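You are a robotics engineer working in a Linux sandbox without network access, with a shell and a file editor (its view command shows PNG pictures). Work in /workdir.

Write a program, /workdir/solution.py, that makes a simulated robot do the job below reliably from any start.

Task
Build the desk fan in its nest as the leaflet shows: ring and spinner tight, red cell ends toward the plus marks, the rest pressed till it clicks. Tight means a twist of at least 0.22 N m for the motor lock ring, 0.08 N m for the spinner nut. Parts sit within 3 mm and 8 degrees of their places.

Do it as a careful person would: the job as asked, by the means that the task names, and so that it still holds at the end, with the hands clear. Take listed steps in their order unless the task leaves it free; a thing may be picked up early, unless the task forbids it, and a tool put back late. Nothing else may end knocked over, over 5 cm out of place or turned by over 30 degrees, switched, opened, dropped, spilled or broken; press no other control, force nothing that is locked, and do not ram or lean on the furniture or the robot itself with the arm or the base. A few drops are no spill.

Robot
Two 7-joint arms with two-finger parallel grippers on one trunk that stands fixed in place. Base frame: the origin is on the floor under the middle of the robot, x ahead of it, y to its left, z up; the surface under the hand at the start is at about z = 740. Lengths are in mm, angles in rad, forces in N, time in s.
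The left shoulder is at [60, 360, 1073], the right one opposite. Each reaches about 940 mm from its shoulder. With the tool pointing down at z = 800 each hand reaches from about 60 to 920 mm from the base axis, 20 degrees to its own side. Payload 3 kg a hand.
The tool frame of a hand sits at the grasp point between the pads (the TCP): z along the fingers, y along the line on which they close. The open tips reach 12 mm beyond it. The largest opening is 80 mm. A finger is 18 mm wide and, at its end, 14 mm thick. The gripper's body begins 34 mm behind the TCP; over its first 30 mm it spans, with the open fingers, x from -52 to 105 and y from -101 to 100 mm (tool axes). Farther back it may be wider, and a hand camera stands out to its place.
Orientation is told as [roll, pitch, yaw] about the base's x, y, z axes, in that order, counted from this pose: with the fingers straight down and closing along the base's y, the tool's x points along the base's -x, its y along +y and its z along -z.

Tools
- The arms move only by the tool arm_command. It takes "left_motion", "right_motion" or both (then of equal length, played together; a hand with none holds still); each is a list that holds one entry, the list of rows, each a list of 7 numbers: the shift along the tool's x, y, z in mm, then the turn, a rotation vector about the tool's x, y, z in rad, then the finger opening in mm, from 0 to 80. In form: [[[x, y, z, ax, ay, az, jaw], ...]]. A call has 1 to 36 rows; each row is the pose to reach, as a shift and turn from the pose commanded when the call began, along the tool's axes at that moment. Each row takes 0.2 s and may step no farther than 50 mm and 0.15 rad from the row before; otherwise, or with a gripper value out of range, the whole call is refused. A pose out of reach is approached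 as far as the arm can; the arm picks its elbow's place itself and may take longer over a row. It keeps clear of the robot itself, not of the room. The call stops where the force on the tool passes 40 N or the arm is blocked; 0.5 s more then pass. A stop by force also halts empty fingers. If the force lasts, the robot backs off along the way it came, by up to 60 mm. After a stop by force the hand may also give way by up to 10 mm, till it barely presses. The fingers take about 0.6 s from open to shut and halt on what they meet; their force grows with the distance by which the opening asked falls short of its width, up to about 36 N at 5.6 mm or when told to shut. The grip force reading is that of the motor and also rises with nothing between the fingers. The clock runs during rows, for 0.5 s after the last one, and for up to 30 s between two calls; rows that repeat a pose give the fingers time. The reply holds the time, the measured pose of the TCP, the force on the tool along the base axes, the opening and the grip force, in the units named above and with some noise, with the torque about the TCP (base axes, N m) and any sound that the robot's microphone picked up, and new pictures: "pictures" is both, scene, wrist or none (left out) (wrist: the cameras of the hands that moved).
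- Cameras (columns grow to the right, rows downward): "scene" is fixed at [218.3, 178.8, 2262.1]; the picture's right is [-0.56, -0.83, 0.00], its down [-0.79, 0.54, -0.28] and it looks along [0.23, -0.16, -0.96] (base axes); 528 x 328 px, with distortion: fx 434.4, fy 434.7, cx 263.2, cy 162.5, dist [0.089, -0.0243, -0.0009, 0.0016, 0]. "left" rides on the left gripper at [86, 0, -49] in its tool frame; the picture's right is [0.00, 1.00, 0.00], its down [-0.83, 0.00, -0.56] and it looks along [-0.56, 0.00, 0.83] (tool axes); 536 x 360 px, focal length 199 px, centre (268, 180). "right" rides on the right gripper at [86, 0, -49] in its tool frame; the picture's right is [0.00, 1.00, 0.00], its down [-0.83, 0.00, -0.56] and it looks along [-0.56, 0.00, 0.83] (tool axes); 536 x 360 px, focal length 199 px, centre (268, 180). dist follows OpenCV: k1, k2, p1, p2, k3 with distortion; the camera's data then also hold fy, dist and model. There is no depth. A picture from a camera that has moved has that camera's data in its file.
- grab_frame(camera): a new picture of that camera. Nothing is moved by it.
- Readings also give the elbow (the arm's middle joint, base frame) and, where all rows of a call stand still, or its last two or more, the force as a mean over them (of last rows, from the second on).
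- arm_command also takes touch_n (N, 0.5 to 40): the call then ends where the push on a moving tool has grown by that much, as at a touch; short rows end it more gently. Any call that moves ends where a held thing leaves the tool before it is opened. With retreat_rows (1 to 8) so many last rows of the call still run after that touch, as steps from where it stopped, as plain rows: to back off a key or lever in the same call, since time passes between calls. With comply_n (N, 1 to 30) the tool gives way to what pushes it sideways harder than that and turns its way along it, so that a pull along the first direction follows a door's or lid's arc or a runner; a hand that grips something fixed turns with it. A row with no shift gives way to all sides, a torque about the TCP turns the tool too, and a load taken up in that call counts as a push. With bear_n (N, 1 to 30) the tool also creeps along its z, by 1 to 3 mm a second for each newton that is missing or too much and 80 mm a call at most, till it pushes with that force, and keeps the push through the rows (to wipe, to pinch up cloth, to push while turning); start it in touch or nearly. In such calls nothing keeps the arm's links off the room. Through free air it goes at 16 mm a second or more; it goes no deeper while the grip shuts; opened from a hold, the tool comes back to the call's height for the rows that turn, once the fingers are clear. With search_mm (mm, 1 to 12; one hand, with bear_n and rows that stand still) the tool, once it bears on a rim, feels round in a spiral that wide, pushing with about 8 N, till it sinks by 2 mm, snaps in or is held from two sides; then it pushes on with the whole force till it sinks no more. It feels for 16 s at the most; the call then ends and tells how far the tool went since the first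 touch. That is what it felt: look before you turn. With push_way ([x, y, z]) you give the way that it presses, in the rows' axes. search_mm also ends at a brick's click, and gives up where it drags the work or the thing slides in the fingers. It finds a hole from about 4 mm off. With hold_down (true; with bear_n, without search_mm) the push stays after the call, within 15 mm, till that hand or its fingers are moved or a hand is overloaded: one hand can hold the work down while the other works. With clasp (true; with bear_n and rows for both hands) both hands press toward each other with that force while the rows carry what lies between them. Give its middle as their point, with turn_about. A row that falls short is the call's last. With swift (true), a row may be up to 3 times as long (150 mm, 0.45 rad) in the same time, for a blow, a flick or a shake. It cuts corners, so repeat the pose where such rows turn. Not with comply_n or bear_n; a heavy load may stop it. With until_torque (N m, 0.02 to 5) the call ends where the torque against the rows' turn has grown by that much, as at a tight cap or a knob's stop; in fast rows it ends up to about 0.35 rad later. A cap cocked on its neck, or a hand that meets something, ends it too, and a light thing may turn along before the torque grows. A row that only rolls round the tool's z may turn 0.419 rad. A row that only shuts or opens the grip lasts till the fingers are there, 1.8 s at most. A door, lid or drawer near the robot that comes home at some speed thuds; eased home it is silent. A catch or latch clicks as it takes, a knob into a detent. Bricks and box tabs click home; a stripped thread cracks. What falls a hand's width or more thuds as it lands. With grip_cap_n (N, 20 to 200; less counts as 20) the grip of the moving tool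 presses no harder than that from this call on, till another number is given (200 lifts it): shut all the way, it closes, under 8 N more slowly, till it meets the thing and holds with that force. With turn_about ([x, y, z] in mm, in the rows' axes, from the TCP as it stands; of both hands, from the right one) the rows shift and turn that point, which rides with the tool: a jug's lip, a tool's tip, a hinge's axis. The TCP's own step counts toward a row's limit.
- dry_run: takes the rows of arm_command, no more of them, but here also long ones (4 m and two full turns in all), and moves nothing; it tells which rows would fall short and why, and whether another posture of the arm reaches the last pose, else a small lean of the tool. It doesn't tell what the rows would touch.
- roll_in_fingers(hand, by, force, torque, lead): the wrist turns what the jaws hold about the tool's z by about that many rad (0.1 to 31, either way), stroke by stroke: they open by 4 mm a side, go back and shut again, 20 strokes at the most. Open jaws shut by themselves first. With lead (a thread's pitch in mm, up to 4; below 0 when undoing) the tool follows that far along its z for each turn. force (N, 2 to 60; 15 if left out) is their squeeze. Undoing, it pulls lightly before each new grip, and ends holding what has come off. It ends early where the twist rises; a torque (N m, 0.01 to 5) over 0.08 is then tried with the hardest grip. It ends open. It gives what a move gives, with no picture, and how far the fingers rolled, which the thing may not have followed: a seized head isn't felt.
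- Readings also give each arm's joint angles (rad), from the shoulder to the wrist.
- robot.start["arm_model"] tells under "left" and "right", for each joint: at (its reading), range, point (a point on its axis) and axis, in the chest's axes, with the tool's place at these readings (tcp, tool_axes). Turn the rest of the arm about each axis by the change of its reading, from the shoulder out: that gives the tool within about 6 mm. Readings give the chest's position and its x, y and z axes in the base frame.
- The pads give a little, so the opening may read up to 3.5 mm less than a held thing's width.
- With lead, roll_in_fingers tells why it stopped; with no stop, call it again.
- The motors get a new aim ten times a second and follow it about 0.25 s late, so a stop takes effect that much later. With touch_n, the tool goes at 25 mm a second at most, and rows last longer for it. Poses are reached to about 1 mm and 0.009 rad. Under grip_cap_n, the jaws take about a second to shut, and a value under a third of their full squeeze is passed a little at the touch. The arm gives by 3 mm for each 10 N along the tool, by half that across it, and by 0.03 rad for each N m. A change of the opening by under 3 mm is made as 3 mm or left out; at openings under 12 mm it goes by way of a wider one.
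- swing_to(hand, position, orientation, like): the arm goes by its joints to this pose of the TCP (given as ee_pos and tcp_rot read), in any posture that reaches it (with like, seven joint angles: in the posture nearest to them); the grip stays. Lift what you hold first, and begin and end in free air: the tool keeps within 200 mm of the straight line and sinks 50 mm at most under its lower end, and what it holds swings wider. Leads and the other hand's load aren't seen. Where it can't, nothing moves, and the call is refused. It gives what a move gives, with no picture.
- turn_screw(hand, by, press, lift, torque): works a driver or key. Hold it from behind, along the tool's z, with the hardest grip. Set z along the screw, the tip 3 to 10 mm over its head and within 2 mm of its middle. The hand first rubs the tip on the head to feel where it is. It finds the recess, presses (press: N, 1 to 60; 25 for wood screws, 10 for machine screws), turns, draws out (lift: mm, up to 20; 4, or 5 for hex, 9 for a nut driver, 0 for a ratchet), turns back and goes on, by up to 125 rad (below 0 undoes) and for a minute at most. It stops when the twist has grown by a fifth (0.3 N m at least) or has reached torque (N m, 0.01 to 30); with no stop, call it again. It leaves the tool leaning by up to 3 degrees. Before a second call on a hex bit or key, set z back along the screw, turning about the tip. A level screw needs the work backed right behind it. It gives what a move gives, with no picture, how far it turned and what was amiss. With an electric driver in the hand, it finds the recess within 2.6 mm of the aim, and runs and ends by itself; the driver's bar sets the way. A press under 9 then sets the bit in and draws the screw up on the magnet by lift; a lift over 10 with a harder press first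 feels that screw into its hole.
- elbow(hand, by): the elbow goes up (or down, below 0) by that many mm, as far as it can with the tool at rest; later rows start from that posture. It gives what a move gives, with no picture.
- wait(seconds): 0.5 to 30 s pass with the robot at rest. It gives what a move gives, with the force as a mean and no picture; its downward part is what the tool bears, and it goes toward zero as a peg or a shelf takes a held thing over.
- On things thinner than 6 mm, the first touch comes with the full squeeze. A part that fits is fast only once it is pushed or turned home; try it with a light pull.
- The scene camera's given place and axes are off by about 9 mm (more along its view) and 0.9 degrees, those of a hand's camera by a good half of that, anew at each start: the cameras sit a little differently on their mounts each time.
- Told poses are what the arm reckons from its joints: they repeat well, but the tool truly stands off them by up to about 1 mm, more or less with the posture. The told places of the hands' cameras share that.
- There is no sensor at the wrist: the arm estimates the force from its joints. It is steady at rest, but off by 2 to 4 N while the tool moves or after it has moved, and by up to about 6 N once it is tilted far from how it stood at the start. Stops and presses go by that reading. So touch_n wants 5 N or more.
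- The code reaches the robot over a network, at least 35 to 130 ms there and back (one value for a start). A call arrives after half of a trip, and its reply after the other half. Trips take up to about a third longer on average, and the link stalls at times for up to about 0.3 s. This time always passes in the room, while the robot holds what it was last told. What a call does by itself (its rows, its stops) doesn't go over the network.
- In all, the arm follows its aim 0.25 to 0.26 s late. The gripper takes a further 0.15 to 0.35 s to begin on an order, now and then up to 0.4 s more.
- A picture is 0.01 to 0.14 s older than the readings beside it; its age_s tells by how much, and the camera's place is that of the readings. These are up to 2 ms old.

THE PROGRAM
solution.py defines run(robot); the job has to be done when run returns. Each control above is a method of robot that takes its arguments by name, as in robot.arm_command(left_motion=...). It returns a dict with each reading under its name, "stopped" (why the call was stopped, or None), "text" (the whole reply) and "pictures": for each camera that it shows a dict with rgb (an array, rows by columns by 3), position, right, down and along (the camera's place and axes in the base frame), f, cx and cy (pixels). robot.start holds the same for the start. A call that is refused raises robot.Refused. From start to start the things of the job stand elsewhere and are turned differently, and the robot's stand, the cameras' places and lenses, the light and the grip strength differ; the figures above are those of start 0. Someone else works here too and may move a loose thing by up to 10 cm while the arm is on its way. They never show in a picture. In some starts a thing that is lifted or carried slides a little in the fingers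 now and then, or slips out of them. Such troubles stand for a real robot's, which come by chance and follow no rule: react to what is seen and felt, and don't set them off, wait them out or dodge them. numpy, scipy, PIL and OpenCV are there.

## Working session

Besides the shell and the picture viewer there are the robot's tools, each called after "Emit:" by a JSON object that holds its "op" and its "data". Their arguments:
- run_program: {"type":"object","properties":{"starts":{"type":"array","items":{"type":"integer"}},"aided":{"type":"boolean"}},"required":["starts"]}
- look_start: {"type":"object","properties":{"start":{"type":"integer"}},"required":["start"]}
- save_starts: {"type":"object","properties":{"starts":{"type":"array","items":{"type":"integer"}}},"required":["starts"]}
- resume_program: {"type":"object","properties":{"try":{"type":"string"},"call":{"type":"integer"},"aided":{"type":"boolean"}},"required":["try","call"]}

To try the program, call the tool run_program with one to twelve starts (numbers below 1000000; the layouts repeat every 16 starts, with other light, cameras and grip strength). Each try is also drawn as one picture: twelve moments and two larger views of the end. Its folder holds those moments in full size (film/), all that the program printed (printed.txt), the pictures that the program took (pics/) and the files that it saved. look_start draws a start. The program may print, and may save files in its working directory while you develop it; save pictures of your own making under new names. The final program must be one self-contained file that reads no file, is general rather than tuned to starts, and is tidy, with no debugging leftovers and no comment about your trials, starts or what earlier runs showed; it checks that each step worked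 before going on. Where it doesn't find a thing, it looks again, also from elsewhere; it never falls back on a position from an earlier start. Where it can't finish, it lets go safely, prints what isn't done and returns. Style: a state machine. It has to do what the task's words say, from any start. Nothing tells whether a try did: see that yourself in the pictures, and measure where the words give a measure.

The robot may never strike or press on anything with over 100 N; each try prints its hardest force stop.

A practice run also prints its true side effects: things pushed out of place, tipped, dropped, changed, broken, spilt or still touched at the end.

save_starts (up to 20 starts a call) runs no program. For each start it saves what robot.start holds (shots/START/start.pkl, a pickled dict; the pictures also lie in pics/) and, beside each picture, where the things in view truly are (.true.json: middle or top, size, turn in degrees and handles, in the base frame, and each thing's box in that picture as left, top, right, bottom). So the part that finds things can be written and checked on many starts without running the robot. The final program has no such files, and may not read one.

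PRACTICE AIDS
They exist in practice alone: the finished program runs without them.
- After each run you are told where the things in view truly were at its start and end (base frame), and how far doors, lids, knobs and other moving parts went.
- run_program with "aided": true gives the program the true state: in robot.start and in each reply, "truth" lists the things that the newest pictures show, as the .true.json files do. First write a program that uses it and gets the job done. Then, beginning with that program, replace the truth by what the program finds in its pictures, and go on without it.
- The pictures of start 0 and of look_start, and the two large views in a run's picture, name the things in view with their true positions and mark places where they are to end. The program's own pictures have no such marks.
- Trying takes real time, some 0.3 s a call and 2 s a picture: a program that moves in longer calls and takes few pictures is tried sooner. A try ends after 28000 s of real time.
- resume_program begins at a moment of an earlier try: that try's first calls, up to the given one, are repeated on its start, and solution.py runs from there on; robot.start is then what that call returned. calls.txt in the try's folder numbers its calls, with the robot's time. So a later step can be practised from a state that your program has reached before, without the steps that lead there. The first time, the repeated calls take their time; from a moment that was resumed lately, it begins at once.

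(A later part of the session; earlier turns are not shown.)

```bash
cd /workdir && cat src/p1_head.py src/p1k_kit.py src/p1s_steps.py
```

```text
"""Builds the desk fan in its nest, step by step as the leaflet shows.

Lengths are in mm, angles in rad.  Heights named `tall`, `tip`, `seat` and the like count from
the table top; poses are in the robot's base frame.
"""
from contextlib import suppress
from dataclasses import dataclass, replace
from enum import Enum, auto
from functools import cached_property
from itertools import permutations, product

import cv2
import numpy as np
from scipy import ndimage
from scipy.optimize import differential_evolution, least_squares
from scipy.spatial.transform import Rotation

PI = np.pi
UP = np.array([0.0, 0.0, 1.0])
TABLE = 740.0


class Setback(Exception):
    """A step did not go as meant; the job looks afresh and tries again."""


def spin(angle):
    """Rotation about the vertical."""
    c, s = np.cos(angle), np.sin(angle)
    return np.array([[c, -s, 0.0], [s, c, 0.0], [0.0, 0.0, 1.0]])


def heading(angle):
    return np.array([np.cos(angle), np.sin(angle), 0.0])


def wrap(angle, period=2 * PI):
    return (angle + period / 2) % period - period / 2


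def at_height(point, z):
    return np.array([point[0], point[1], z], float)


def apart(a, b):
    """Distance on the table."""
    return float(np.hypot(a[0] - b[0], a[1] - b[1]))


def lattice(xs, ys, zs):
    return np.array(list(product(np.atleast_1d(xs), np.atleast_1d(ys), np.atleast_1d(zs))), float)


def lathe(*profile, x=0.0, y=0.0):
    """Circles round an upright axis, each given by its radius and height."""
    turns = np.arange(32) * PI / 16
    return np.array([(x + r * np.cos(turn), y + r * np.sin(turn), z) for r, z in profile for turn in turns])


@dataclass(frozen=True)
class Pose:
    """Place and axes of a thing; a part's origin is the middle of its underside."""
    pos: np.ndarray
    rot: np.ndarray

    @property
    def yaw(self):
        return float(np.arctan2(self.rot[1, 0], self.rot[0, 0]))

    def point(self, local):
        return np.asarray(local, float) @ self.rot.T + self.pos

    def local(self, point):
        return (np.asarray(point, float) - self.pos) @ self.rot

    def then(self, other):
        return Pose(self.point(other.pos), self.rot @ other.rot)

    def inverse(self):
        return Pose(-self.pos @ self.rot, self.rot.T)

    def raised(self, by):
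        return Pose(self.pos + by * UP, self.rot)

    def turned(self, rotation, about):
        """The pose after a turn, given as a rotation vector, about a point."""
        rot = Rotation.from_rotvec(rotation).as_matrix()
        return Pose(about + rot @ (self.pos - about), rot @ self.rot)


# ---------------------------------------------------------------------------------------------
# The kit
# ---------------------------------------------------------------------------------------------

class Colour(Enum):
    """Ranges of log(red / green), of log(blue / green), and of brightness over the table's."""
    GREEN = (-1.8, -0.27), (-0.6, -0.115), (0, 2.2)
    TEAL = (-1.8, -0.3), (-0.115, -0.005), (0, 9)
    SKY = (-0.8, -0.25), (-0.005, 0.2), (0.5, 9)
    BLUE = (-2.5, -0.15), (0.2, 2), (0, 9)
    MINT = (-0.3, -0.1), (-0.115, 0.12), (1.45, 9)
    PINK = (0.14, 0.68), (-0.08, 0.22), (0, 9)
    RED = (0.68, 3), (-0.2, 0.7), (0, 9)
    ORANGE = (0.3, 1.5), (-3, -0.2), (0, 9)
    GOLD = (-0.22, 0.3), (-3, -0.2), (0, 9)
    BLACK = (-1.8, 0.17), (-0.6, 0.25), (0, 0.5)
    DARK = (-0.27, 0.14), (-0.2, 0.25), (0, 1.65)
    PALE = (-0.25, 0.14), (-0.2, 0.2), (1.45, 9)
    SOOT = (-0.27, 0.14), (-0.2, 0.25), (0, 1.0)
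    WHITE = (-0.25, 0.14), (-0.2, 0.2), (1.85, 9)


GREEN, TEAL, SKY, BLUE, MINT, PINK, RED, ORANGE, GOLD, BLACK, DARK, PALE, SOOT, WHITE = Colour


@dataclass(frozen=True, eq=False)
class Patch:
    """A convex piece of a part that stands out in pictures."""
    corners: np.ndarray
    colours: tuple = ()     # none for a hole, which is darker than what is round it
    facing: tuple = None    # the side from which a flat piece is seen
    filled: bool = True     # whether it has these colours throughout
    edged: bool = True      # whether they end at its outline


def face(radius, z, *colours):
    return Patch(lathe((radius, z)), colours, UP, edged=False)


def hole(radius, z, facing=UP, x=0.0, y=0.0):
    return Patch(lathe((radius, z), x=x, y=y), facing=facing, filled=False)


@dataclass(frozen=True)
class Grip:
    """A way to take a part."""
    width: float            # between the pads
    tip: float              # height of the fingertips over the part's underside
    flats: float = None     # tool yaw, from the part's own, that closes on its sides; None is any
    along: tuple = (0.0,)   # how far from its middle the TCP may be, across the closing line
    fits: bool = True       # whether the part can be fitted from this grip, or only moved
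    cost: float = 0.0
    skew: float = 0.0       # the pads come askew by this angle and turn the part as they shut


@dataclass(frozen=True, eq=False)
class Kind:
    """A kind of part as it rests on the table."""
    name: str
    half: tuple             # half length and half width of its footprint
    tall: float
    symmetry: float         # it is the same after this turn; 0 if it is round
    grips: tuple
    looks: tuple            # its patches; it is sought by the first
    fallen: int = 0         # quarter turns that it lies from upright

    @property
    def radius(self):
        return float(np.hypot(*self.half)) if self.half[0] != self.half[1] else self.half[0] + 22 * (self is GUARD)


def round_grips(width, tip):
    """The usual grip on a round part, and those for one that stands close to something."""
    return (Grip(width, tip), Grip(width, tip, along=(-4.0, 4.0), cost=1.0),
            Grip(width, tip + 4.5, along=(0.0, -4.0, 4.0), fits=False, cost=1.5))


def threaded_grips(width, tip, higher):
    return Grip(width, tip), Grip(width, higher, along=(0.0, -4.0, 4.0), fits=False, cost=1.0)


def lying(profile):
    """A turned shape with its axis along x, resting on its side."""
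    return lathe(*profile)[:, [2, 1, 0]] + max(r for r, _ in profile) * UP


FOOT = -124.0               # the middle of the fan's foot, in x from its hub
CORNERS = tuple(product((61.5, -61.5), repeat=2))
MOTOR_CAN = np.clip(lathe((17, 0), (17, 25)), (-14, -17, 0), (14, 17, 25))
MOTOR_BUSH = Patch(lathe((5, 25), (5, 29)), (GOLD,), filled=False)

MOTOR = Kind("fan motor", (14, 17), 58, PI,
             (Grip(28, 17, PI / 2), Grip(34, 17, 0.0, fits=False), Grip(6, 40, fits=False, cost=1.0)),
             (Patch(MOTOR_CAN[32:], (PALE, GOLD, DARK), UP), MOTOR_BUSH))
RING = Kind("motor lock ring", (26.5, 26.5), 20, 0, threaded_grips(52.5, 6, 12),
            (Patch(lathe((26.3, 0), (26.3, 20)), (DARK, BLACK)), hole(8.3, 20), hole(22.5, 0, -UP)))
PROPELLER = Kind("fan propeller", (61, 61), 21, 0, (Grip(32, 15.5),),
                 (Patch(lathe((50, 3), (59, 11), (50, 19)), (SKY, MINT), edged=False),
                  face(16, 21, SKY, MINT), hole(3.2, 21)))
NUT = Kind("spinner nut", (13, 13), 14, 0, threaded_grips(26, 4, 8),
           (Patch(lathe((12.8, 0), (12.8, 12), (11.5, 14)), (ORANGE, GOLD)), hole(3.3, 0, -UP)))
GUARD = Kind("front guard", (74, 74), 46, PI / 2, (Grip(42, 32),),
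             (Patch(lathe((74, 0), (74, 8), (70, 16), (65, 20), (47, 29), (21, 40)), (PINK,), filled=False),
              *(Patch(lathe((9, 0), (9, 4), x=x, y=y), (PINK,), filled=False) for x, y in CORNERS),
              *(hole(3.7, 4, x=x, y=y) for x, y in CORNERS)))
CAP = Kind("retaining cap", (8, 8), 13, 0, round_grips(16, 3),
           (Patch(lathe((8, 0), (8, 12), (7.2, 13)), (DARK, BLACK)), face(5, 13, DARK, PALE), hole(3.5, 0, -UP)))
CENTRE_CAP = Kind("centre cap", (15, 15), 9.5, 0, round_grips(30, 2.5)[:2],
                  (Patch(lathe((15, 0), (15, 7), (13.5, 9.5)), (PALE, DARK), filled=False),
                   face(9, 9.5, PALE), hole(10.5, 9.5), hole(4.5, 0, -UP)))
CELL = Kind("battery cell", (32.5, 9), 18, 2 * PI,
            (Grip(18, 6, 0.0), Grip(18, 6, 0.0, (0.0, -12.0, 12.0, -22.0, 22.0), False),
             Grip(65, 5, PI / 2, fits=False, cost=1.0),
             *(Grip(18, 6, 0.0, (0.0, -12.0, 12.0), False, 3.0, skew) for skew in (-0.45, 0.45))),
            (Patch(lying(((9, -32.5), (9, 31.5))), (BLUE, SKY, PINK, RED)),
             Patch(lying(((9, 22), (9, 31.5))), (PINK, RED), filled=False)))
BOARD = Kind("speed board", (21, 16), 32, PI, (Grip(6, 15), Grip(6, 21, fits=False, cost=1.0)),
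             (Patch(lattice((-6.5, 6.5), (-6.5, 6.5), (2, 12)), (BLUE, SKY), filled=False),
              *(Patch(lathe((4.3, 2), x=x), (GOLD,), UP, filled=False) for x in (-16, 16))))
COVER = Kind("foot cover", (100, 24), 20, PI,
             (Grip(48, 13, 0.0, (68.0,)), Grip(48, 10, 0.0, (0.0, -30.0, 30.0, -62.0, 62.0), False)),
             (Patch(lattice((-99.8, 99.8), (-23.8, 23.8), (0, 20)), (PINK,)), hole(4, 20)))
KNOB = Kind("speed knob", (12, 12), 15, 0, round_grips(24, 4),
            (Patch(lathe((11.8, 0), (11.8, 13.5), (10.8, 15)), (TEAL, MINT)), hole(3.2, 0, -UP)))
HOLDER = Kind("cell holder", (36, 26), 10, PI, (), (Patch(lattice((-36, 36), (-26, 26), (0, 6)), (DARK, BLACK)),))


def toppled(kind, quarters, roll=0.0, looks=None):
    """A part as it rests after quarter turns that first bring its top toward x."""
    looks = looks or [patch for patch in kind.looks if patch.edged]
    rot = Rotation.from_rotvec([0, quarters * PI / 2, 0]).as_matrix() @ spin(roll)
    body = looks[0].corners @ rot.T
    low, high = body.min(axis=0), body.max(axis=0)
    pose = Pose(-at_height((low + high) / 2, low[2]), rot)
    looks = tuple(replace(patch, corners=pose.point(patch.corners),
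                          facing=None if patch.facing is None else rot @ patch.facing) for patch in looks)
    half, tall = np.round((high - low)[:2] / 2, 1), high[2] - low[2]
    grip = Grip(2 * half[1], max(2.0, tall / 2 - 7), 0.0 if quarters == 1 else None, fits=False)
    return Kind(kind.name, tuple(half), tall, 2 * PI if quarters == 1 else 0, (grip,), looks, quarters)


MOTOR_SIDE = (Patch(MOTOR_CAN, (PALE, DARK), edged=False),     # its ends and its underside mirror the table
              Patch(MOTOR_CAN, (PALE, DARK), filled=False), MOTOR_BUSH,
              Patch(lathe((3, 29), (3, 58)), (PALE, DARK), filled=False))
KINDS = (MOTOR, RING, PROPELLER, NUT, GUARD, CAP, CENTRE_CAP, CELL, BOARD, COVER, KNOB, HOLDER,
         *(toppled(MOTOR, 1, roll, MOTOR_SIDE) for roll in (0, PI / 2)),
         *(toppled(kind, quarters) for kind in (RING, NUT, CAP, CENTRE_CAP, KNOB) for quarters in (1, 2)))


@dataclass(eq=False)
class Part:
    kind: Kind
    pose: Pose
    evidence: float = 1.0

    def covers(self, point, margin):
        offset = abs(self.pose.local(point)[:2])
        if self.kind.half[0] == self.kind.half[1]:
            return np.linalg.norm(offset) < self.kind.half[0] + margin
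        return all(offset < np.add(self.kind.half, margin))


# ---------------------------------------------------------------------------------------------
# The leaflet's steps
# ---------------------------------------------------------------------------------------------

@dataclass(frozen=True, eq=False)
class Step:
    """One part and its place in the body's frame: origin under the hub, foot toward -x."""
    kind: Kind
    place: tuple
    rim: float              # height of the part's underside when it rests on the rim of its place
    seat: float             # ... and when it is home
    turn: float = 0.0
    entry: float = 2.5      # it has found its way in once it has sunk so far below the rim
    push: float = 12.0      # the force with which it is put in
    press: float = 20.0     # ... and the most with which it is pressed home
    click: bool = False     # whether it is held by a catch
    thread: tuple = None    # pitch, tightening torque in N m, squeeze in N
    lean: float = 0.0       # the hand turns it so far about its own length, to keep off the guard
    shy: float = 0.0        # it comes down on a slant, from so far before its place, to pass the neck
    swings: bool = False    # it is held near one end, so it may swing in the fingers
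    straddle: float = 0.0   # the opening of the fingers that press it, to either side of a shaft
    beside: float = 0.0     # ... or how far from its middle they press, along the foot

    @property
    def inside(self):
        """The height over its seat below which the part has found its way in."""
        return self.rim - self.entry - self.seat


STEPS = (
    Step(MOTOR, (0, 0), 23, 9, PI / 2),
    Step(RING, (0, 0), 23, 16, push=6, press=8, thread=(2, 0.3, 30), straddle=22),
    Step(PROPELLER, (0, 0), 67, 38, straddle=13),
    Step(NUT, (0, 0), 67, 59, push=5, press=8, thread=(1, 0.12, 20)),
    Step(GUARD, (0, 0), 59, 46),
    # More force on a corner, or this much on a cap that has not slid down its post, would tip the body.
    *(Step(CAP, corner, 59, 50, entry=6.5, push=11.5, press=13, click=True) for corner in CORNERS),
    Step(CENTRE_CAP, (0, 0), 92, 87, push=14, click=True),
    *(Step(CELL, (FOOT, y), 24, 10, -PI / 2, push=6, press=22, click=True, lean=0.14) for y in (-59, 59)),
    Step(BOARD, (FOOT, 0), 22, 15, PI / 2),
    Step(COVER, (FOOT - 0.4, 0), 29, 16, PI / 2, push=8, press=30, click=True, shy=3, swings=True, beside=22),
    Step(KNOB, (FOOT, 0), 47, 37, push=14, press=25, click=True),
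)
```

```bash
cd /workdir && cat src/p2_arm.py src/p3_map.py src/p4_plan.py
```

```text
# ---------------------------------------------------------------------------------------------
# The arms
# ---------------------------------------------------------------------------------------------

TOOL_DOWN = np.diag([-1.0, 1.0, -1.0])
TIP = 12.0                  # the fingertips reach so far beyond the TCP
LET_GO = 7.5                # the fingers open by so much to leave a part in its place
TRAVEL = TABLE + 150        # an empty hand passes over everything on the table at this height


def tool_at(pos, yaw, pitch=0.0):
    """A tool pose; a positive pitch raises the camera's side of the hand."""
    c, s = np.cos(pitch), np.sin(pitch)
    return Pose(np.asarray(pos, float), spin(yaw) @ np.array([[c, 0, s], [0, 1, 0], [-s, 0, c]]) @ TOOL_DOWN)


def tool_yaw(tool):
    return float(np.arctan2(-tool.rot[0, 1], tool.rot[1, 1]))


def tool_pitch(tool):
    return float(np.arctan2(tool.rot[2, 0], -tool.rot[2, 2]))


def alike(one, other, angle):
    """Whether two poses differ by less than this turn."""
    return np.trace(one.rot.T @ other.rot) > 1 + 2 * np.cos(angle)


class Link:
    """The robot and its latest reply."""

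    def __init__(self, robot):
        self.robot = robot
        self.reply = robot.start
        self.clicks = 0

    def call(self, control, **arguments):
        try:
            self.reply = getattr(self.robot, control)(**arguments)
        except self.robot.Refused as refusal:
            raise Setback(f"{control} was refused: {refusal}") from None
        heard = str(self.reply.get("heard", ""))
        self.clicks += ("snap" in heard or "click" in heard) - ("pop" in heard)
        return self.reply["stopped"] or ""


class Arm:
    def __init__(self, link, side):
        self.link, self.side = link, side
        self.sign = 1 if side == "left" else -1
        self.shoulder = np.add(link.reply["chest position"], link.reply["arm_model"][side]["point"][0])
        self.aim = self.pose    # the pose that was last commanded, as far as it is known
        self.jaw = 80.0
        self.perch = np.array([400, 560 * self.sign, TABLE + 310])      # where it is parked
        self.parked = False
        self.failures = 0       # in the present step; they make the other hand the better choice
        self.home = link.reply[f"{side}_joint angles"]
        self.mount = Pose(np.zeros(3), np.eye(3))   # its camera's true pose, from the told one
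        self.white = np.ones(3, np.float32)         # the tint in which that camera shows grey

    def reading(self, name):
        return np.array(self.link.reply[f"{self.side}_{name}"], float)

    @property
    def pose(self):
        return Pose(self.pos, Rotation.from_euler("xyz", self.reading("tcp_rot")).as_matrix() @ TOOL_DOWN)

    @property
    def pos(self):
        return self.reading("ee_pos")

    @property
    def opening(self):
        return float(self.reading("grip_width"))

    @property
    def twisted(self):
        """Whether the upper arm has wound itself round, which leaves the shoulder little range."""
        return abs(self.reading("joint angles")[2]) > 1.4

    def azimuth(self, pos):
        return np.arctan2(pos[1] - self.shoulder[1], pos[0] - self.shoulder[0])

    def easy_yaw(self, pos):
        """The tool's yaw at which the last joint stands in the middle of its range."""
        return self.azimuth(pos) - self.sign * PI / 4

    def wrist_turn(self, tool):
        return wrap(tool_yaw(tool) - self.easy_yaw(tool.pos))

    def turn_to(self, tool):
        """How far the wrist has to turn from the aim; its joint tells which way round it is wound."""
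        wound = self.sign * (self.reading("joint angles")[6] + PI / 4)
        return self.wrist_turn(tool) - wound - wrap(self.wrist_turn(self.aim) - wound)

    def strain(self, tool):
        """0 for an easy pose, more toward the arm's limits, infinite beyond them."""
        axis = tool.rot[:, 2]
        to_shoulder = self.shoulder - (tool.pos - 207 * axis)
        along = to_shoulder @ axis
        stretch = np.hypot(along, np.linalg.norm(to_shoulder - along * axis) - 88)
        turn = abs(self.wrist_turn(tool))
        if not 250 < stretch < 708 or turn > 2.6:
            return np.inf
        return max(0, stretch - 680) / 15 + max(0, 290 - stretch) / 20 + 2 * max(0, turn - 2.0)

    def path(self, goal, stride):
        """Poses from the aim to the goal, eased in and out, turning the way that the wrist allows."""
        start = self.aim
        turn = self.turn_to(goal) + self.azimuth(goal.pos) - self.azimuth(start.pos)
        lean = Rotation.from_matrix(start.rot.T @ spin(-turn) @ goal.rot).as_rotvec()
        need = max(np.linalg.norm(goal.pos - start.pos) / stride, (abs(turn) + np.linalg.norm(lean)) / 0.14)
        count = max(1, int(np.ceil(need)))
        pace = np.ones(count) if count < 3 else np.r_[0.35, 0.7, np.ones(count - 2), 0.7, 0.35]
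        return [Pose(start.pos + (goal.pos - start.pos) * share,
                     spin(turn * share) @ start.rot @ Rotation.from_rotvec(lean * share).as_matrix())
                for share in np.cumsum(pace) / pace.sum()]

    def call(self, control, **arguments):
        self.parked = False
        stopped = self.link.call(control, **arguments)
        if stopped or control != "arm_command":
            self.aim = self.pose
        if "left the tool" in stopped:
            raise Setback("the part slipped out of the fingers")
        return stopped

    def play(self, poses, look=False, **options):
        steps = [self.aim.inverse().then(pose) for pose in poses]
        rows = [[*map(float, np.r_[step.pos, Rotation.from_matrix(step.rot).as_rotvec()]), float(self.jaw)]
                for step in steps]
        if look:
            options["pictures"] = "wrist"
        stopped = self.call("arm_command", **{f"{self.side}_motion": [rows]}, **options)
        if not stopped:
            # The arm ends up to a millimetre off its aim, so a small gap is only partly believed.
            aim, pose = poses[-1], self.pose
            gap, twist = pose.pos - aim.pos, Rotation.from_matrix(aim.rot.T @ pose.rot).as_rotvec()
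            trust = 1.0 if np.linalg.norm(gap) > 2 or np.linalg.norm(twist) > 0.02 else 0.3
            self.aim = Pose(aim.pos + trust * gap, aim.rot @ Rotation.from_rotvec(trust * twist).as_matrix())
        return stopped

    def move(self, goal, jaw=None, stride=45.0, look=False, touch=None):
        """Moves in a straight line; with `touch`, tells whether it ended at one."""
        if jaw is not None:
            self.jaw = min(jaw, 80.0)
        options = {"touch_n": touch} if touch else {}
        for _ in range(4):
            poses = self.path(goal, stride)
            count = min(len(poses), 20 if abs(self.turn_to(goal)) > 1.6 else 35)
            last = count == len(poses)
            stopped = self.play(poses[:count] + poses[-1:] * (look and last), look and last, **options)
            if stopped and not touch:
                raise Setback(f"the {self.side} hand was stopped: {stopped}")
            if stopped or last and np.linalg.norm(self.pos - goal.pos) < 6 and alike(self.pose, goal, 0.06):
                return bool(stopped)
        raise Setback(f"the {self.side} hand does not get where it should")

    def lift(self, by, stride=25.0):
        self.move(self.aim.raised(by), stride=stride)

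    def rise(self, z, stride=45.0):
        if self.aim.pos[2] < z - 1:
            self.lift(z - self.aim.pos[2], stride)

    def travel(self, goal, jaw, terrain, look=False):
        """Takes the empty hand to a pose, by way of free air unless it is near and the way is clear."""
        if (apart(goal.pos, self.pos) > 90 or not alike(self.aim, goal, 0.32)
                or any(terrain.crowding(*stance) > 2 for stance in product(self.path(goal, 10), (self.jaw, jaw)))):
            self.rise(TRAVEL)
            if goal.pos[2] < TRAVEL - 5:
                self.move(goal.raised(TRAVEL - goal.pos[2]), jaw)
        self.move(goal, jaw, look=look)

    def grip(self, jaw):
        self.jaw = min(jaw, 80.0)
        self.play([self.aim] * 3)

    def bear(self, force, rows, look=False):
        """Pushes straight down with this force."""
        way = [float(v) for v in -UP @ self.aim.rot]
        self.play([self.aim] * rows, look, bear_n=force, push_way=way)
        self.aim = self.aim.raised(self.pos[2] - self.aim.pos[2])

    def withdraw(self):
        """Lets go, rises to free air and takes an easy posture there."""
        if self.twisted or not self.parked:
            self.grip(self.opening + LET_GO)
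            with suppress(Setback):     # a joint may be at its end; the swing frees it
                self.park()
            if self.pos[2] < TRAVEL - 65:
                raise Setback(f"the {self.side} hand does not get clear of the table")
            self.call("swing_to", hand=self.side, position=self.perch.tolist(), orientation=[0, 0, 0], like=self.home)
            self.parked = True

    def park(self):
        if not self.parked:
            self.rise(TRAVEL + 40)
            self.move(tool_at(self.perch, 0.0), jaw=80)
            self.parked = True


# ---------------------------------------------------------------------------------------------
# The map's grid
# ---------------------------------------------------------------------------------------------

CELL_SIZE = 2.5
MAP_CORNER = np.array([150.0, -800.0])
MAP_SHAPE = (400, 680)


def cells(points):
    index = np.rint((np.asarray(points)[..., :2] - MAP_CORNER) / CELL_SIZE).astype(int)
    return np.clip(index, 0, np.array(MAP_SHAPE) - 1)


def cell_point(index):
    return np.insert(np.asarray(index) * CELL_SIZE + MAP_CORNER, 2, TABLE, axis=-1)


GRID = cell_point(np.moveaxis(np.indices(MAP_SHAPE), 0, -1))


# ---------------------------------------------------------------------------------------------
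# Room for the hand
# ---------------------------------------------------------------------------------------------

HAND_BODY = np.vstack([
    lattice(np.linspace(-19, 19, 5), np.linspace(-100, 100, 21), -35),
    lattice((-23, 23), np.linspace(-103, 103, 21), (-42, -53, -64, -75)),
    lattice((-53, -42, -31), np.linspace(-20, 20, 5), (-47, -62, -77)),
    lattice(np.linspace(30, 104, 9), np.linspace(-18, 18, 5), -44),
    lattice(114, (-18, 0, 18), -68),
    lathe((55, -110), (55, -200))[::2], lathe((94, -122))])
FINGER = np.vstack([lattice((-9, -3, 3, 9), (0, 7, 14), TIP), lattice((-9, 0, 9), (15,), -4),
                    lattice((-10, 0, 10), (20,), -14), lattice((-11, 0, 11), (26,), -25)])


def finger_points(jaw):
    finger = FINGER + [0, jaw / 2, 0]
    return np.vstack([finger, finger * [1, -1, 1]])


def post(radius, tall, x=0.0, y=0.0):
    return (x, y, 0, 0, radius, tall)


def slab(x0, x1, half_width, tall, y=0.0):
    return ((x0 + x1) / 2, y, (x1 - x0) / 2, half_width, 0, tall)


DOME = ((74.5, 8), (72, 14), (69, 18), (64, 22), (56, 26), (47, 30), (35, 33), (21.5, 40), (4, 46))


def bulk(kind):
    """A part as upright blocks: x, y, half length, half width, rounding, height."""
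    if kind is GUARD:
        return [*(post(*ring) for ring in DOME), *(post(10, 4, x, y) for x, y in CORNERS)]
    if kind is MOTOR:
        return [slab(-14, 14, 17, 25), post(5, 58)]
    if kind is BOARD:
        return [slab(-21, 21, 16, 12), post(3, 32)]
    if kind.half[0] == kind.half[1]:
        return [post(kind.half[0], kind.tall)]
    return [slab(-kind.half[0], kind.half[0], kind.half[1], kind.tall)]


def fan_bulk(done, hollow):
    """The nest and the fan, as far as the steps `done` have built it; its basket may count as solid."""
    basket = [post(26, 23), *(post(7, z + 4, x, y) for x, y, z in lathe((68, 42), (56, 18)))]
    blocks = [slab(-165, 70, 115, 6), slab(FOOT - 24, FOOT + 24, 100, 16), slab(FOOT - 12, FOOT + 12, 12, 26, -88),
              slab(FOOT - 12, FOOT + 12, 12, 26, 88), slab(FOOT + 25, -66, 19, 40),
              *(basket if hollow else [post(74.5, 46)]),
              *(slab(-158, -90, 10, 15, y) for y in (-72, 72)), slab(FOOT - 10, FOOT + 10, 110, 15),
              *(post(10, 46, x, y) for x, y in CORNERS), *(post(3.5, 59, x, y) for x, y in CORNERS)]
    for step in done:
        if step.kind is GUARD:
            blocks += [(*block[:5], block[5] + step.seat) for block in bulk(GUARD)]
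        elif step.kind is CELL:
            blocks.append(slab(FOOT - 9, FOOT + 9, 32.5, step.seat + CELL.tall, step.place[1]))
        elif step.kind is COVER:
            blocks.append(slab(FOOT - 24, FOOT + 24, 100, step.seat + COVER.tall))
        else:
            radius = 3 if step.kind in (MOTOR, BOARD) else step.kind.half[0]
            blocks.append(post(radius, step.seat + step.kind.tall, *step.place))
    return blocks


class Clutter:
    """Things that are no part of the kit, as layers: their tops, and each cell's distance from them."""

    def __init__(self, heights=np.zeros(MAP_SHAPE)):
        levels = (0, 14, 30, 45, 60, 78, 98, 118, 145, 175, 205, 240, 270)
        layers = [(top, heights > floor) for floor, top in zip(levels, levels[1:]) if (heights > floor).any()]
        self.tops = [top for top, _ in layers]
        self.gaps = np.zeros((*MAP_SHAPE, len(layers)), np.float32)
        for index, (_, layer) in enumerate(layers):
            self.gaps[..., index] = ndimage.distance_transform_edt(~layer) * CELL_SIZE


class Terrain:
    """What stands on the table."""

    def __init__(self, clutter, fan, done, parts, hollow=False):
        self.clutter = clutter
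        rows = []
        for pose, blocks in [(fan, fan_bulk(done, hollow))] + [(part.pose, bulk(part.kind)) for part in parts]:
            for x, y, *shape in blocks:
                rows.append([*pose.point([x, y, 0])[:2], np.cos(pose.yaw), np.sin(pose.yaw), *shape])
        self.blocks = np.array(rows)
        self.tops = np.r_[self.blocks[:, 7], clutter.tops]

    def gaps(self, points):
        """The level distance from each point to each thing."""
        x, y, cos, sin, length, width, rounding, _ = self.blocks.T
        dx, dy = points[:, :1] - x, points[:, 1:2] - y
        along, across = abs(dx * cos + dy * sin), abs(dy * cos - dx * sin)
        beyond = np.hypot(np.maximum(along - length, 0), np.maximum(across - width, 0))
        return np.hstack([np.maximum(beyond - rounding, 0), self.clutter.gaps[tuple(cells(points).T)]])

    def clearance(self, points):
        over = np.maximum(points[:, 2:] - TABLE - self.tops, 0)
        return float(np.hypot(self.gaps(points), over).min())

    def crowding(self, tool, jaw=None):
        """0 for a hand with room round it, more for a tight spot, infinite if it would touch."""
        points = tool.point(HAND_BODY)
        body = min(self.clearance(points), points[:, 2].min() - TABLE)
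        fingers = np.inf if jaw is None else self.clearance(tool.point(finger_points(jaw)))
        if body < 2 or fingers < 1.5:
            return np.inf
        return 5 * max(0, 1 - body / 14) ** 2 + 4 * max(0, 1 - fingers / 7) ** 2

    def highest(self, start, end, radius):
        """The top of whatever lies within `radius` of a line."""
        near = self.gaps(np.linspace(start, end, 60)).min(axis=0) < radius
        return float(self.tops[near].max(initial=0))


# ---------------------------------------------------------------------------------------------
# Choosing grips
# ---------------------------------------------------------------------------------------------

@dataclass
class Plan:
    """How a hand takes a part, and where it puts it: in its place, or down for another grip."""
    arm: Arm
    part: Part
    grip: Grip
    tool: Pose
    jaw: float
    cost: float
    goal: Pose = None
    final: bool = True

    def moved_to(self, pose):
        """The tool's pose with the part at this one."""
        squared = self.part.pose.turned(self.grip.skew * UP, self.tool.pos)
        return pose.then(squared.inverse().then(self.tool))


PITCHES = (0.0, -0.13, 0.13, -0.24, 0.26, 0.45, 0.65)
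TIPPING = (-0.5, 0.85)      # the farthest that the hand can pitch with its fingertips on the table
TURNS = wrap(np.arange(24) * PI / 12)


def effort(arm, tool):
    """The strain of coming down to a pose."""
    return arm.strain(tool) + arm.strain(tool.raised(50))


def picks(arms, part, terrain, pitches=PITCHES, fitting=False):
    """The ways in which a part can be taken, easiest first."""
    found = []
    for grip in part.kind.grips:
        if fitting and not grip.fits:
            continue
        yaws = part.pose.yaw + (TURNS if grip.flats is None else grip.flats + grip.skew + np.array([0, PI]))
        span = grip.width + 25 * abs(grip.skew)
        for pitch in pitches:
            lift = grip.tip + TIP * np.cos(pitch) + 9 * abs(np.sin(pitch))
            for yaw, along in ((yaw, along) for yaw in yaws for along in grip.along):
                tool = tool_at(part.pose.pos + lift * UP + along * heading(yaw - grip.skew), yaw, pitch)
                efforts = [effort(arm, tool) for arm in arms]
                if min(efforts) == np.inf:
                    continue
                jaw = min(80.0, span + 16)
                crowding = terrain.crowding(tool, jaw)
                if crowding > 0:
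                    crowding, jaw = min((crowding, jaw), (terrain.crowding(tool, span + 8) + 0.5, span + 8))
                cost = crowding + grip.cost + 8 * abs(pitch) + abs(along) / 60
                found += [Plan(arm, part, grip, tool, jaw, cost + extra + arm.failures ** 2 / 4)
                          for arm, extra in zip(arms, efforts) if cost + extra < np.inf]
    return sorted(found, key=lambda plan: plan.cost)


def place_of(step, fan, turn=0.0):
    return fan.then(Pose(np.array([*step.place, step.seat]), spin(step.turn + turn)))


def stance_cost(plan, step, tool, terrain):
    """How well a tool pose suits a step."""
    cost = effort(plan.arm, tool) + (1.0 if step.thread else 0.2) * abs(plan.arm.wrist_turn(tool))
    if cost == np.inf:
        return cost
    if step.place == (0, 0):
        return cost + terrain.crowding(tool)
    return cost + 0.5 * terrain.crowding(tool.raised(6 if step.lean else 0), plan.grip.width + LET_GO)


def fitting_plan(arms, part, step, fans, terrain):
    """The easiest way to take the part straight to its place, or None."""
    kind, best, stances = part.kind, None, {}
    turns = np.arange(0, 2 * PI - 0.01, kind.symmetry) if kind.symmetry else TURNS
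    for pick in picks(arms, part, terrain, PITCHES[:1 if step.thread else 5], fitting=True):
        if best and pick.cost > best.cost:
            break
        arm, fan = pick.arm, fans[pick.arm]
        for turn in turns:
            goal = place_of(step, fan, turn)
            goal = goal.turned(-step.lean * fan.rot[:, 1], goal.pos + kind.tall / 2 * UP)
            end = pick.moved_to(goal)
            key = (arm, *np.round(end.rot[:, 0], 2), *np.round(end.pos / 3))
            if key not in stances:
                stances[key] = stance_cost(pick, step, end, terrain)
            cost = pick.cost + stances[key] + 0.15 * abs(arm.wrist_turn(end) - arm.wrist_turn(pick.tool))
            if cost < (best.cost if best else np.inf):
                best = replace(pick, goal=goal, cost=cost)
    return best


def righting_plan(arms, part, terrain):
    """The easiest way to tip a fallen part most of a quarter turn toward upright, or None."""
    ways = []
    for pick in picks(arms, part, terrain, TIPPING):
        end = tool_at(pick.tool.pos, tool_yaw(pick.tool), sum(TIPPING) - tool_pitch(pick.tool))
        goal = end.then(pick.tool.inverse().then(part.pose))
        drop = TABLE - np.vstack([end.point(FINGER), goal.point(part.kind.looks[0].corners)])[:, 2].min()
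        cost = pick.cost + effort(pick.arm, end.raised(drop)) + terrain.crowding(end.raised(drop), pick.jaw)
        if cost < np.inf and (part.kind.fallen == 2 or goal.rot[2, 0] > 0):
            ways.append(replace(pick, goal=goal.raised(drop), cost=cost, final=False))
    return min(ways, key=lambda way: way.cost, default=None)


def onward_plan(arms, part, step, fans, terrain):
    return righting_plan(arms, part, terrain) if part.kind.fallen else fitting_plan(arms, part, step, fans, terrain)


def free_spots(arms, part, terrain, table):
    """Places on the table with room for the part and the hand, best first."""
    spots = cell_point(np.argwhere(table[::8, ::8]) * 8)
    room = terrain.gaps(spots).min(axis=1) - part.kind.radius
    ranked = []
    for spot, spare in zip(spots[room > 15], room[room > 15]):
        strain = min(arm.strain(tool_at(spot + 20 * UP, arm.azimuth(spot))) for arm in arms)
        if strain < np.inf:
            ranked.append((strain + apart(spot, part.pose.pos) / 400 + max(0, 90 - spare) / 30, spot))
    return sorted(ranked, key=lambda entry: entry[0])


def relay_plan(arms, part, step, fans, terrain, table):
    """A way to move the part to a free spot from where it can be taken to its place, or None."""
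    kind = part.kind
    options = picks(arms, part, terrain)
    options = [pick for arm in arms for pick in [pick for pick in options if pick.arm is arm][:6]]
    places = {arm: place_of(step, fans[arm]).pos + 25 * UP for arm in arms}
    fitters = [arm for arm in arms if arm.strain(tool_at(places[arm], arm.azimuth(places[arm]))) < 2] or arms
    best, tried = None, 0
    for spot_cost, spot in free_spots(fitters, part, terrain, table):
        if not options or tried == 30 or best and (tried >= 4 or spot_cost > best.cost):
            break
        ways = []
        for pick, turn in ((pick, turn) for pick in options for turn in TURNS[::2]):
            goal = Pose(spot, spin(part.pose.yaw + turn))
            end = pick.moved_to(goal)
            cost = pick.cost + spot_cost + effort(pick.arm, end) + 0.15 * abs(turn)
            if cost < np.inf:
                cost += terrain.crowding(end, min(80.0, pick.grip.width + 16))
                ways.append(replace(pick, goal=goal, cost=cost, final=False))
        onward = {}
        for way in sorted(ways, key=lambda way: way.cost):
            if way.cost >= (best.cost if best else np.inf):
                break
            key = round(way.goal.yaw, 2) if kind.symmetry else 0
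            if key not in onward:
                onward[key] = onward_plan(fitters, Part(kind, way.goal), step, fans, terrain)
                if onward[key] and way.cost + onward[key].cost < (best.cost if best else np.inf):
                    best = replace(way, cost=way.cost + onward[key].cost)
        tried += bool(onward)
    return best


def best_plan(arms, part, step, fans, terrain, table):
    """The part goes straight to its place, unless it is much easier by way of a free spot."""
    plan = onward_plan(arms, part, step, fans, terrain)
    if plan is None or plan.cost > 7:
        relay = relay_plan(arms, part, step, fans, terrain, table)
        if relay and (plan is None or relay.cost + 4 < plan.cost):
            return relay
    return plan


def pressing_pose(arm, spot, yaws, terrain):
    """The easiest pose in which the fingertips, or their lower edge, lie on a spot."""
    tools = []
    for yaw, pitch in product(yaws, PITCHES[:5]):
        rot = tool_at(spot, yaw, pitch).rot
        tools.append(Pose(spot - rot @ [-8 * np.sign(pitch), 0, TIP], rot))
    return min(tools, key=lambda tool: effort(arm, tool) + terrain.crowding(tool) + 12 * abs(tool_pitch(tool))
               + 0.2 * abs(arm.turn_to(tool)))
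```

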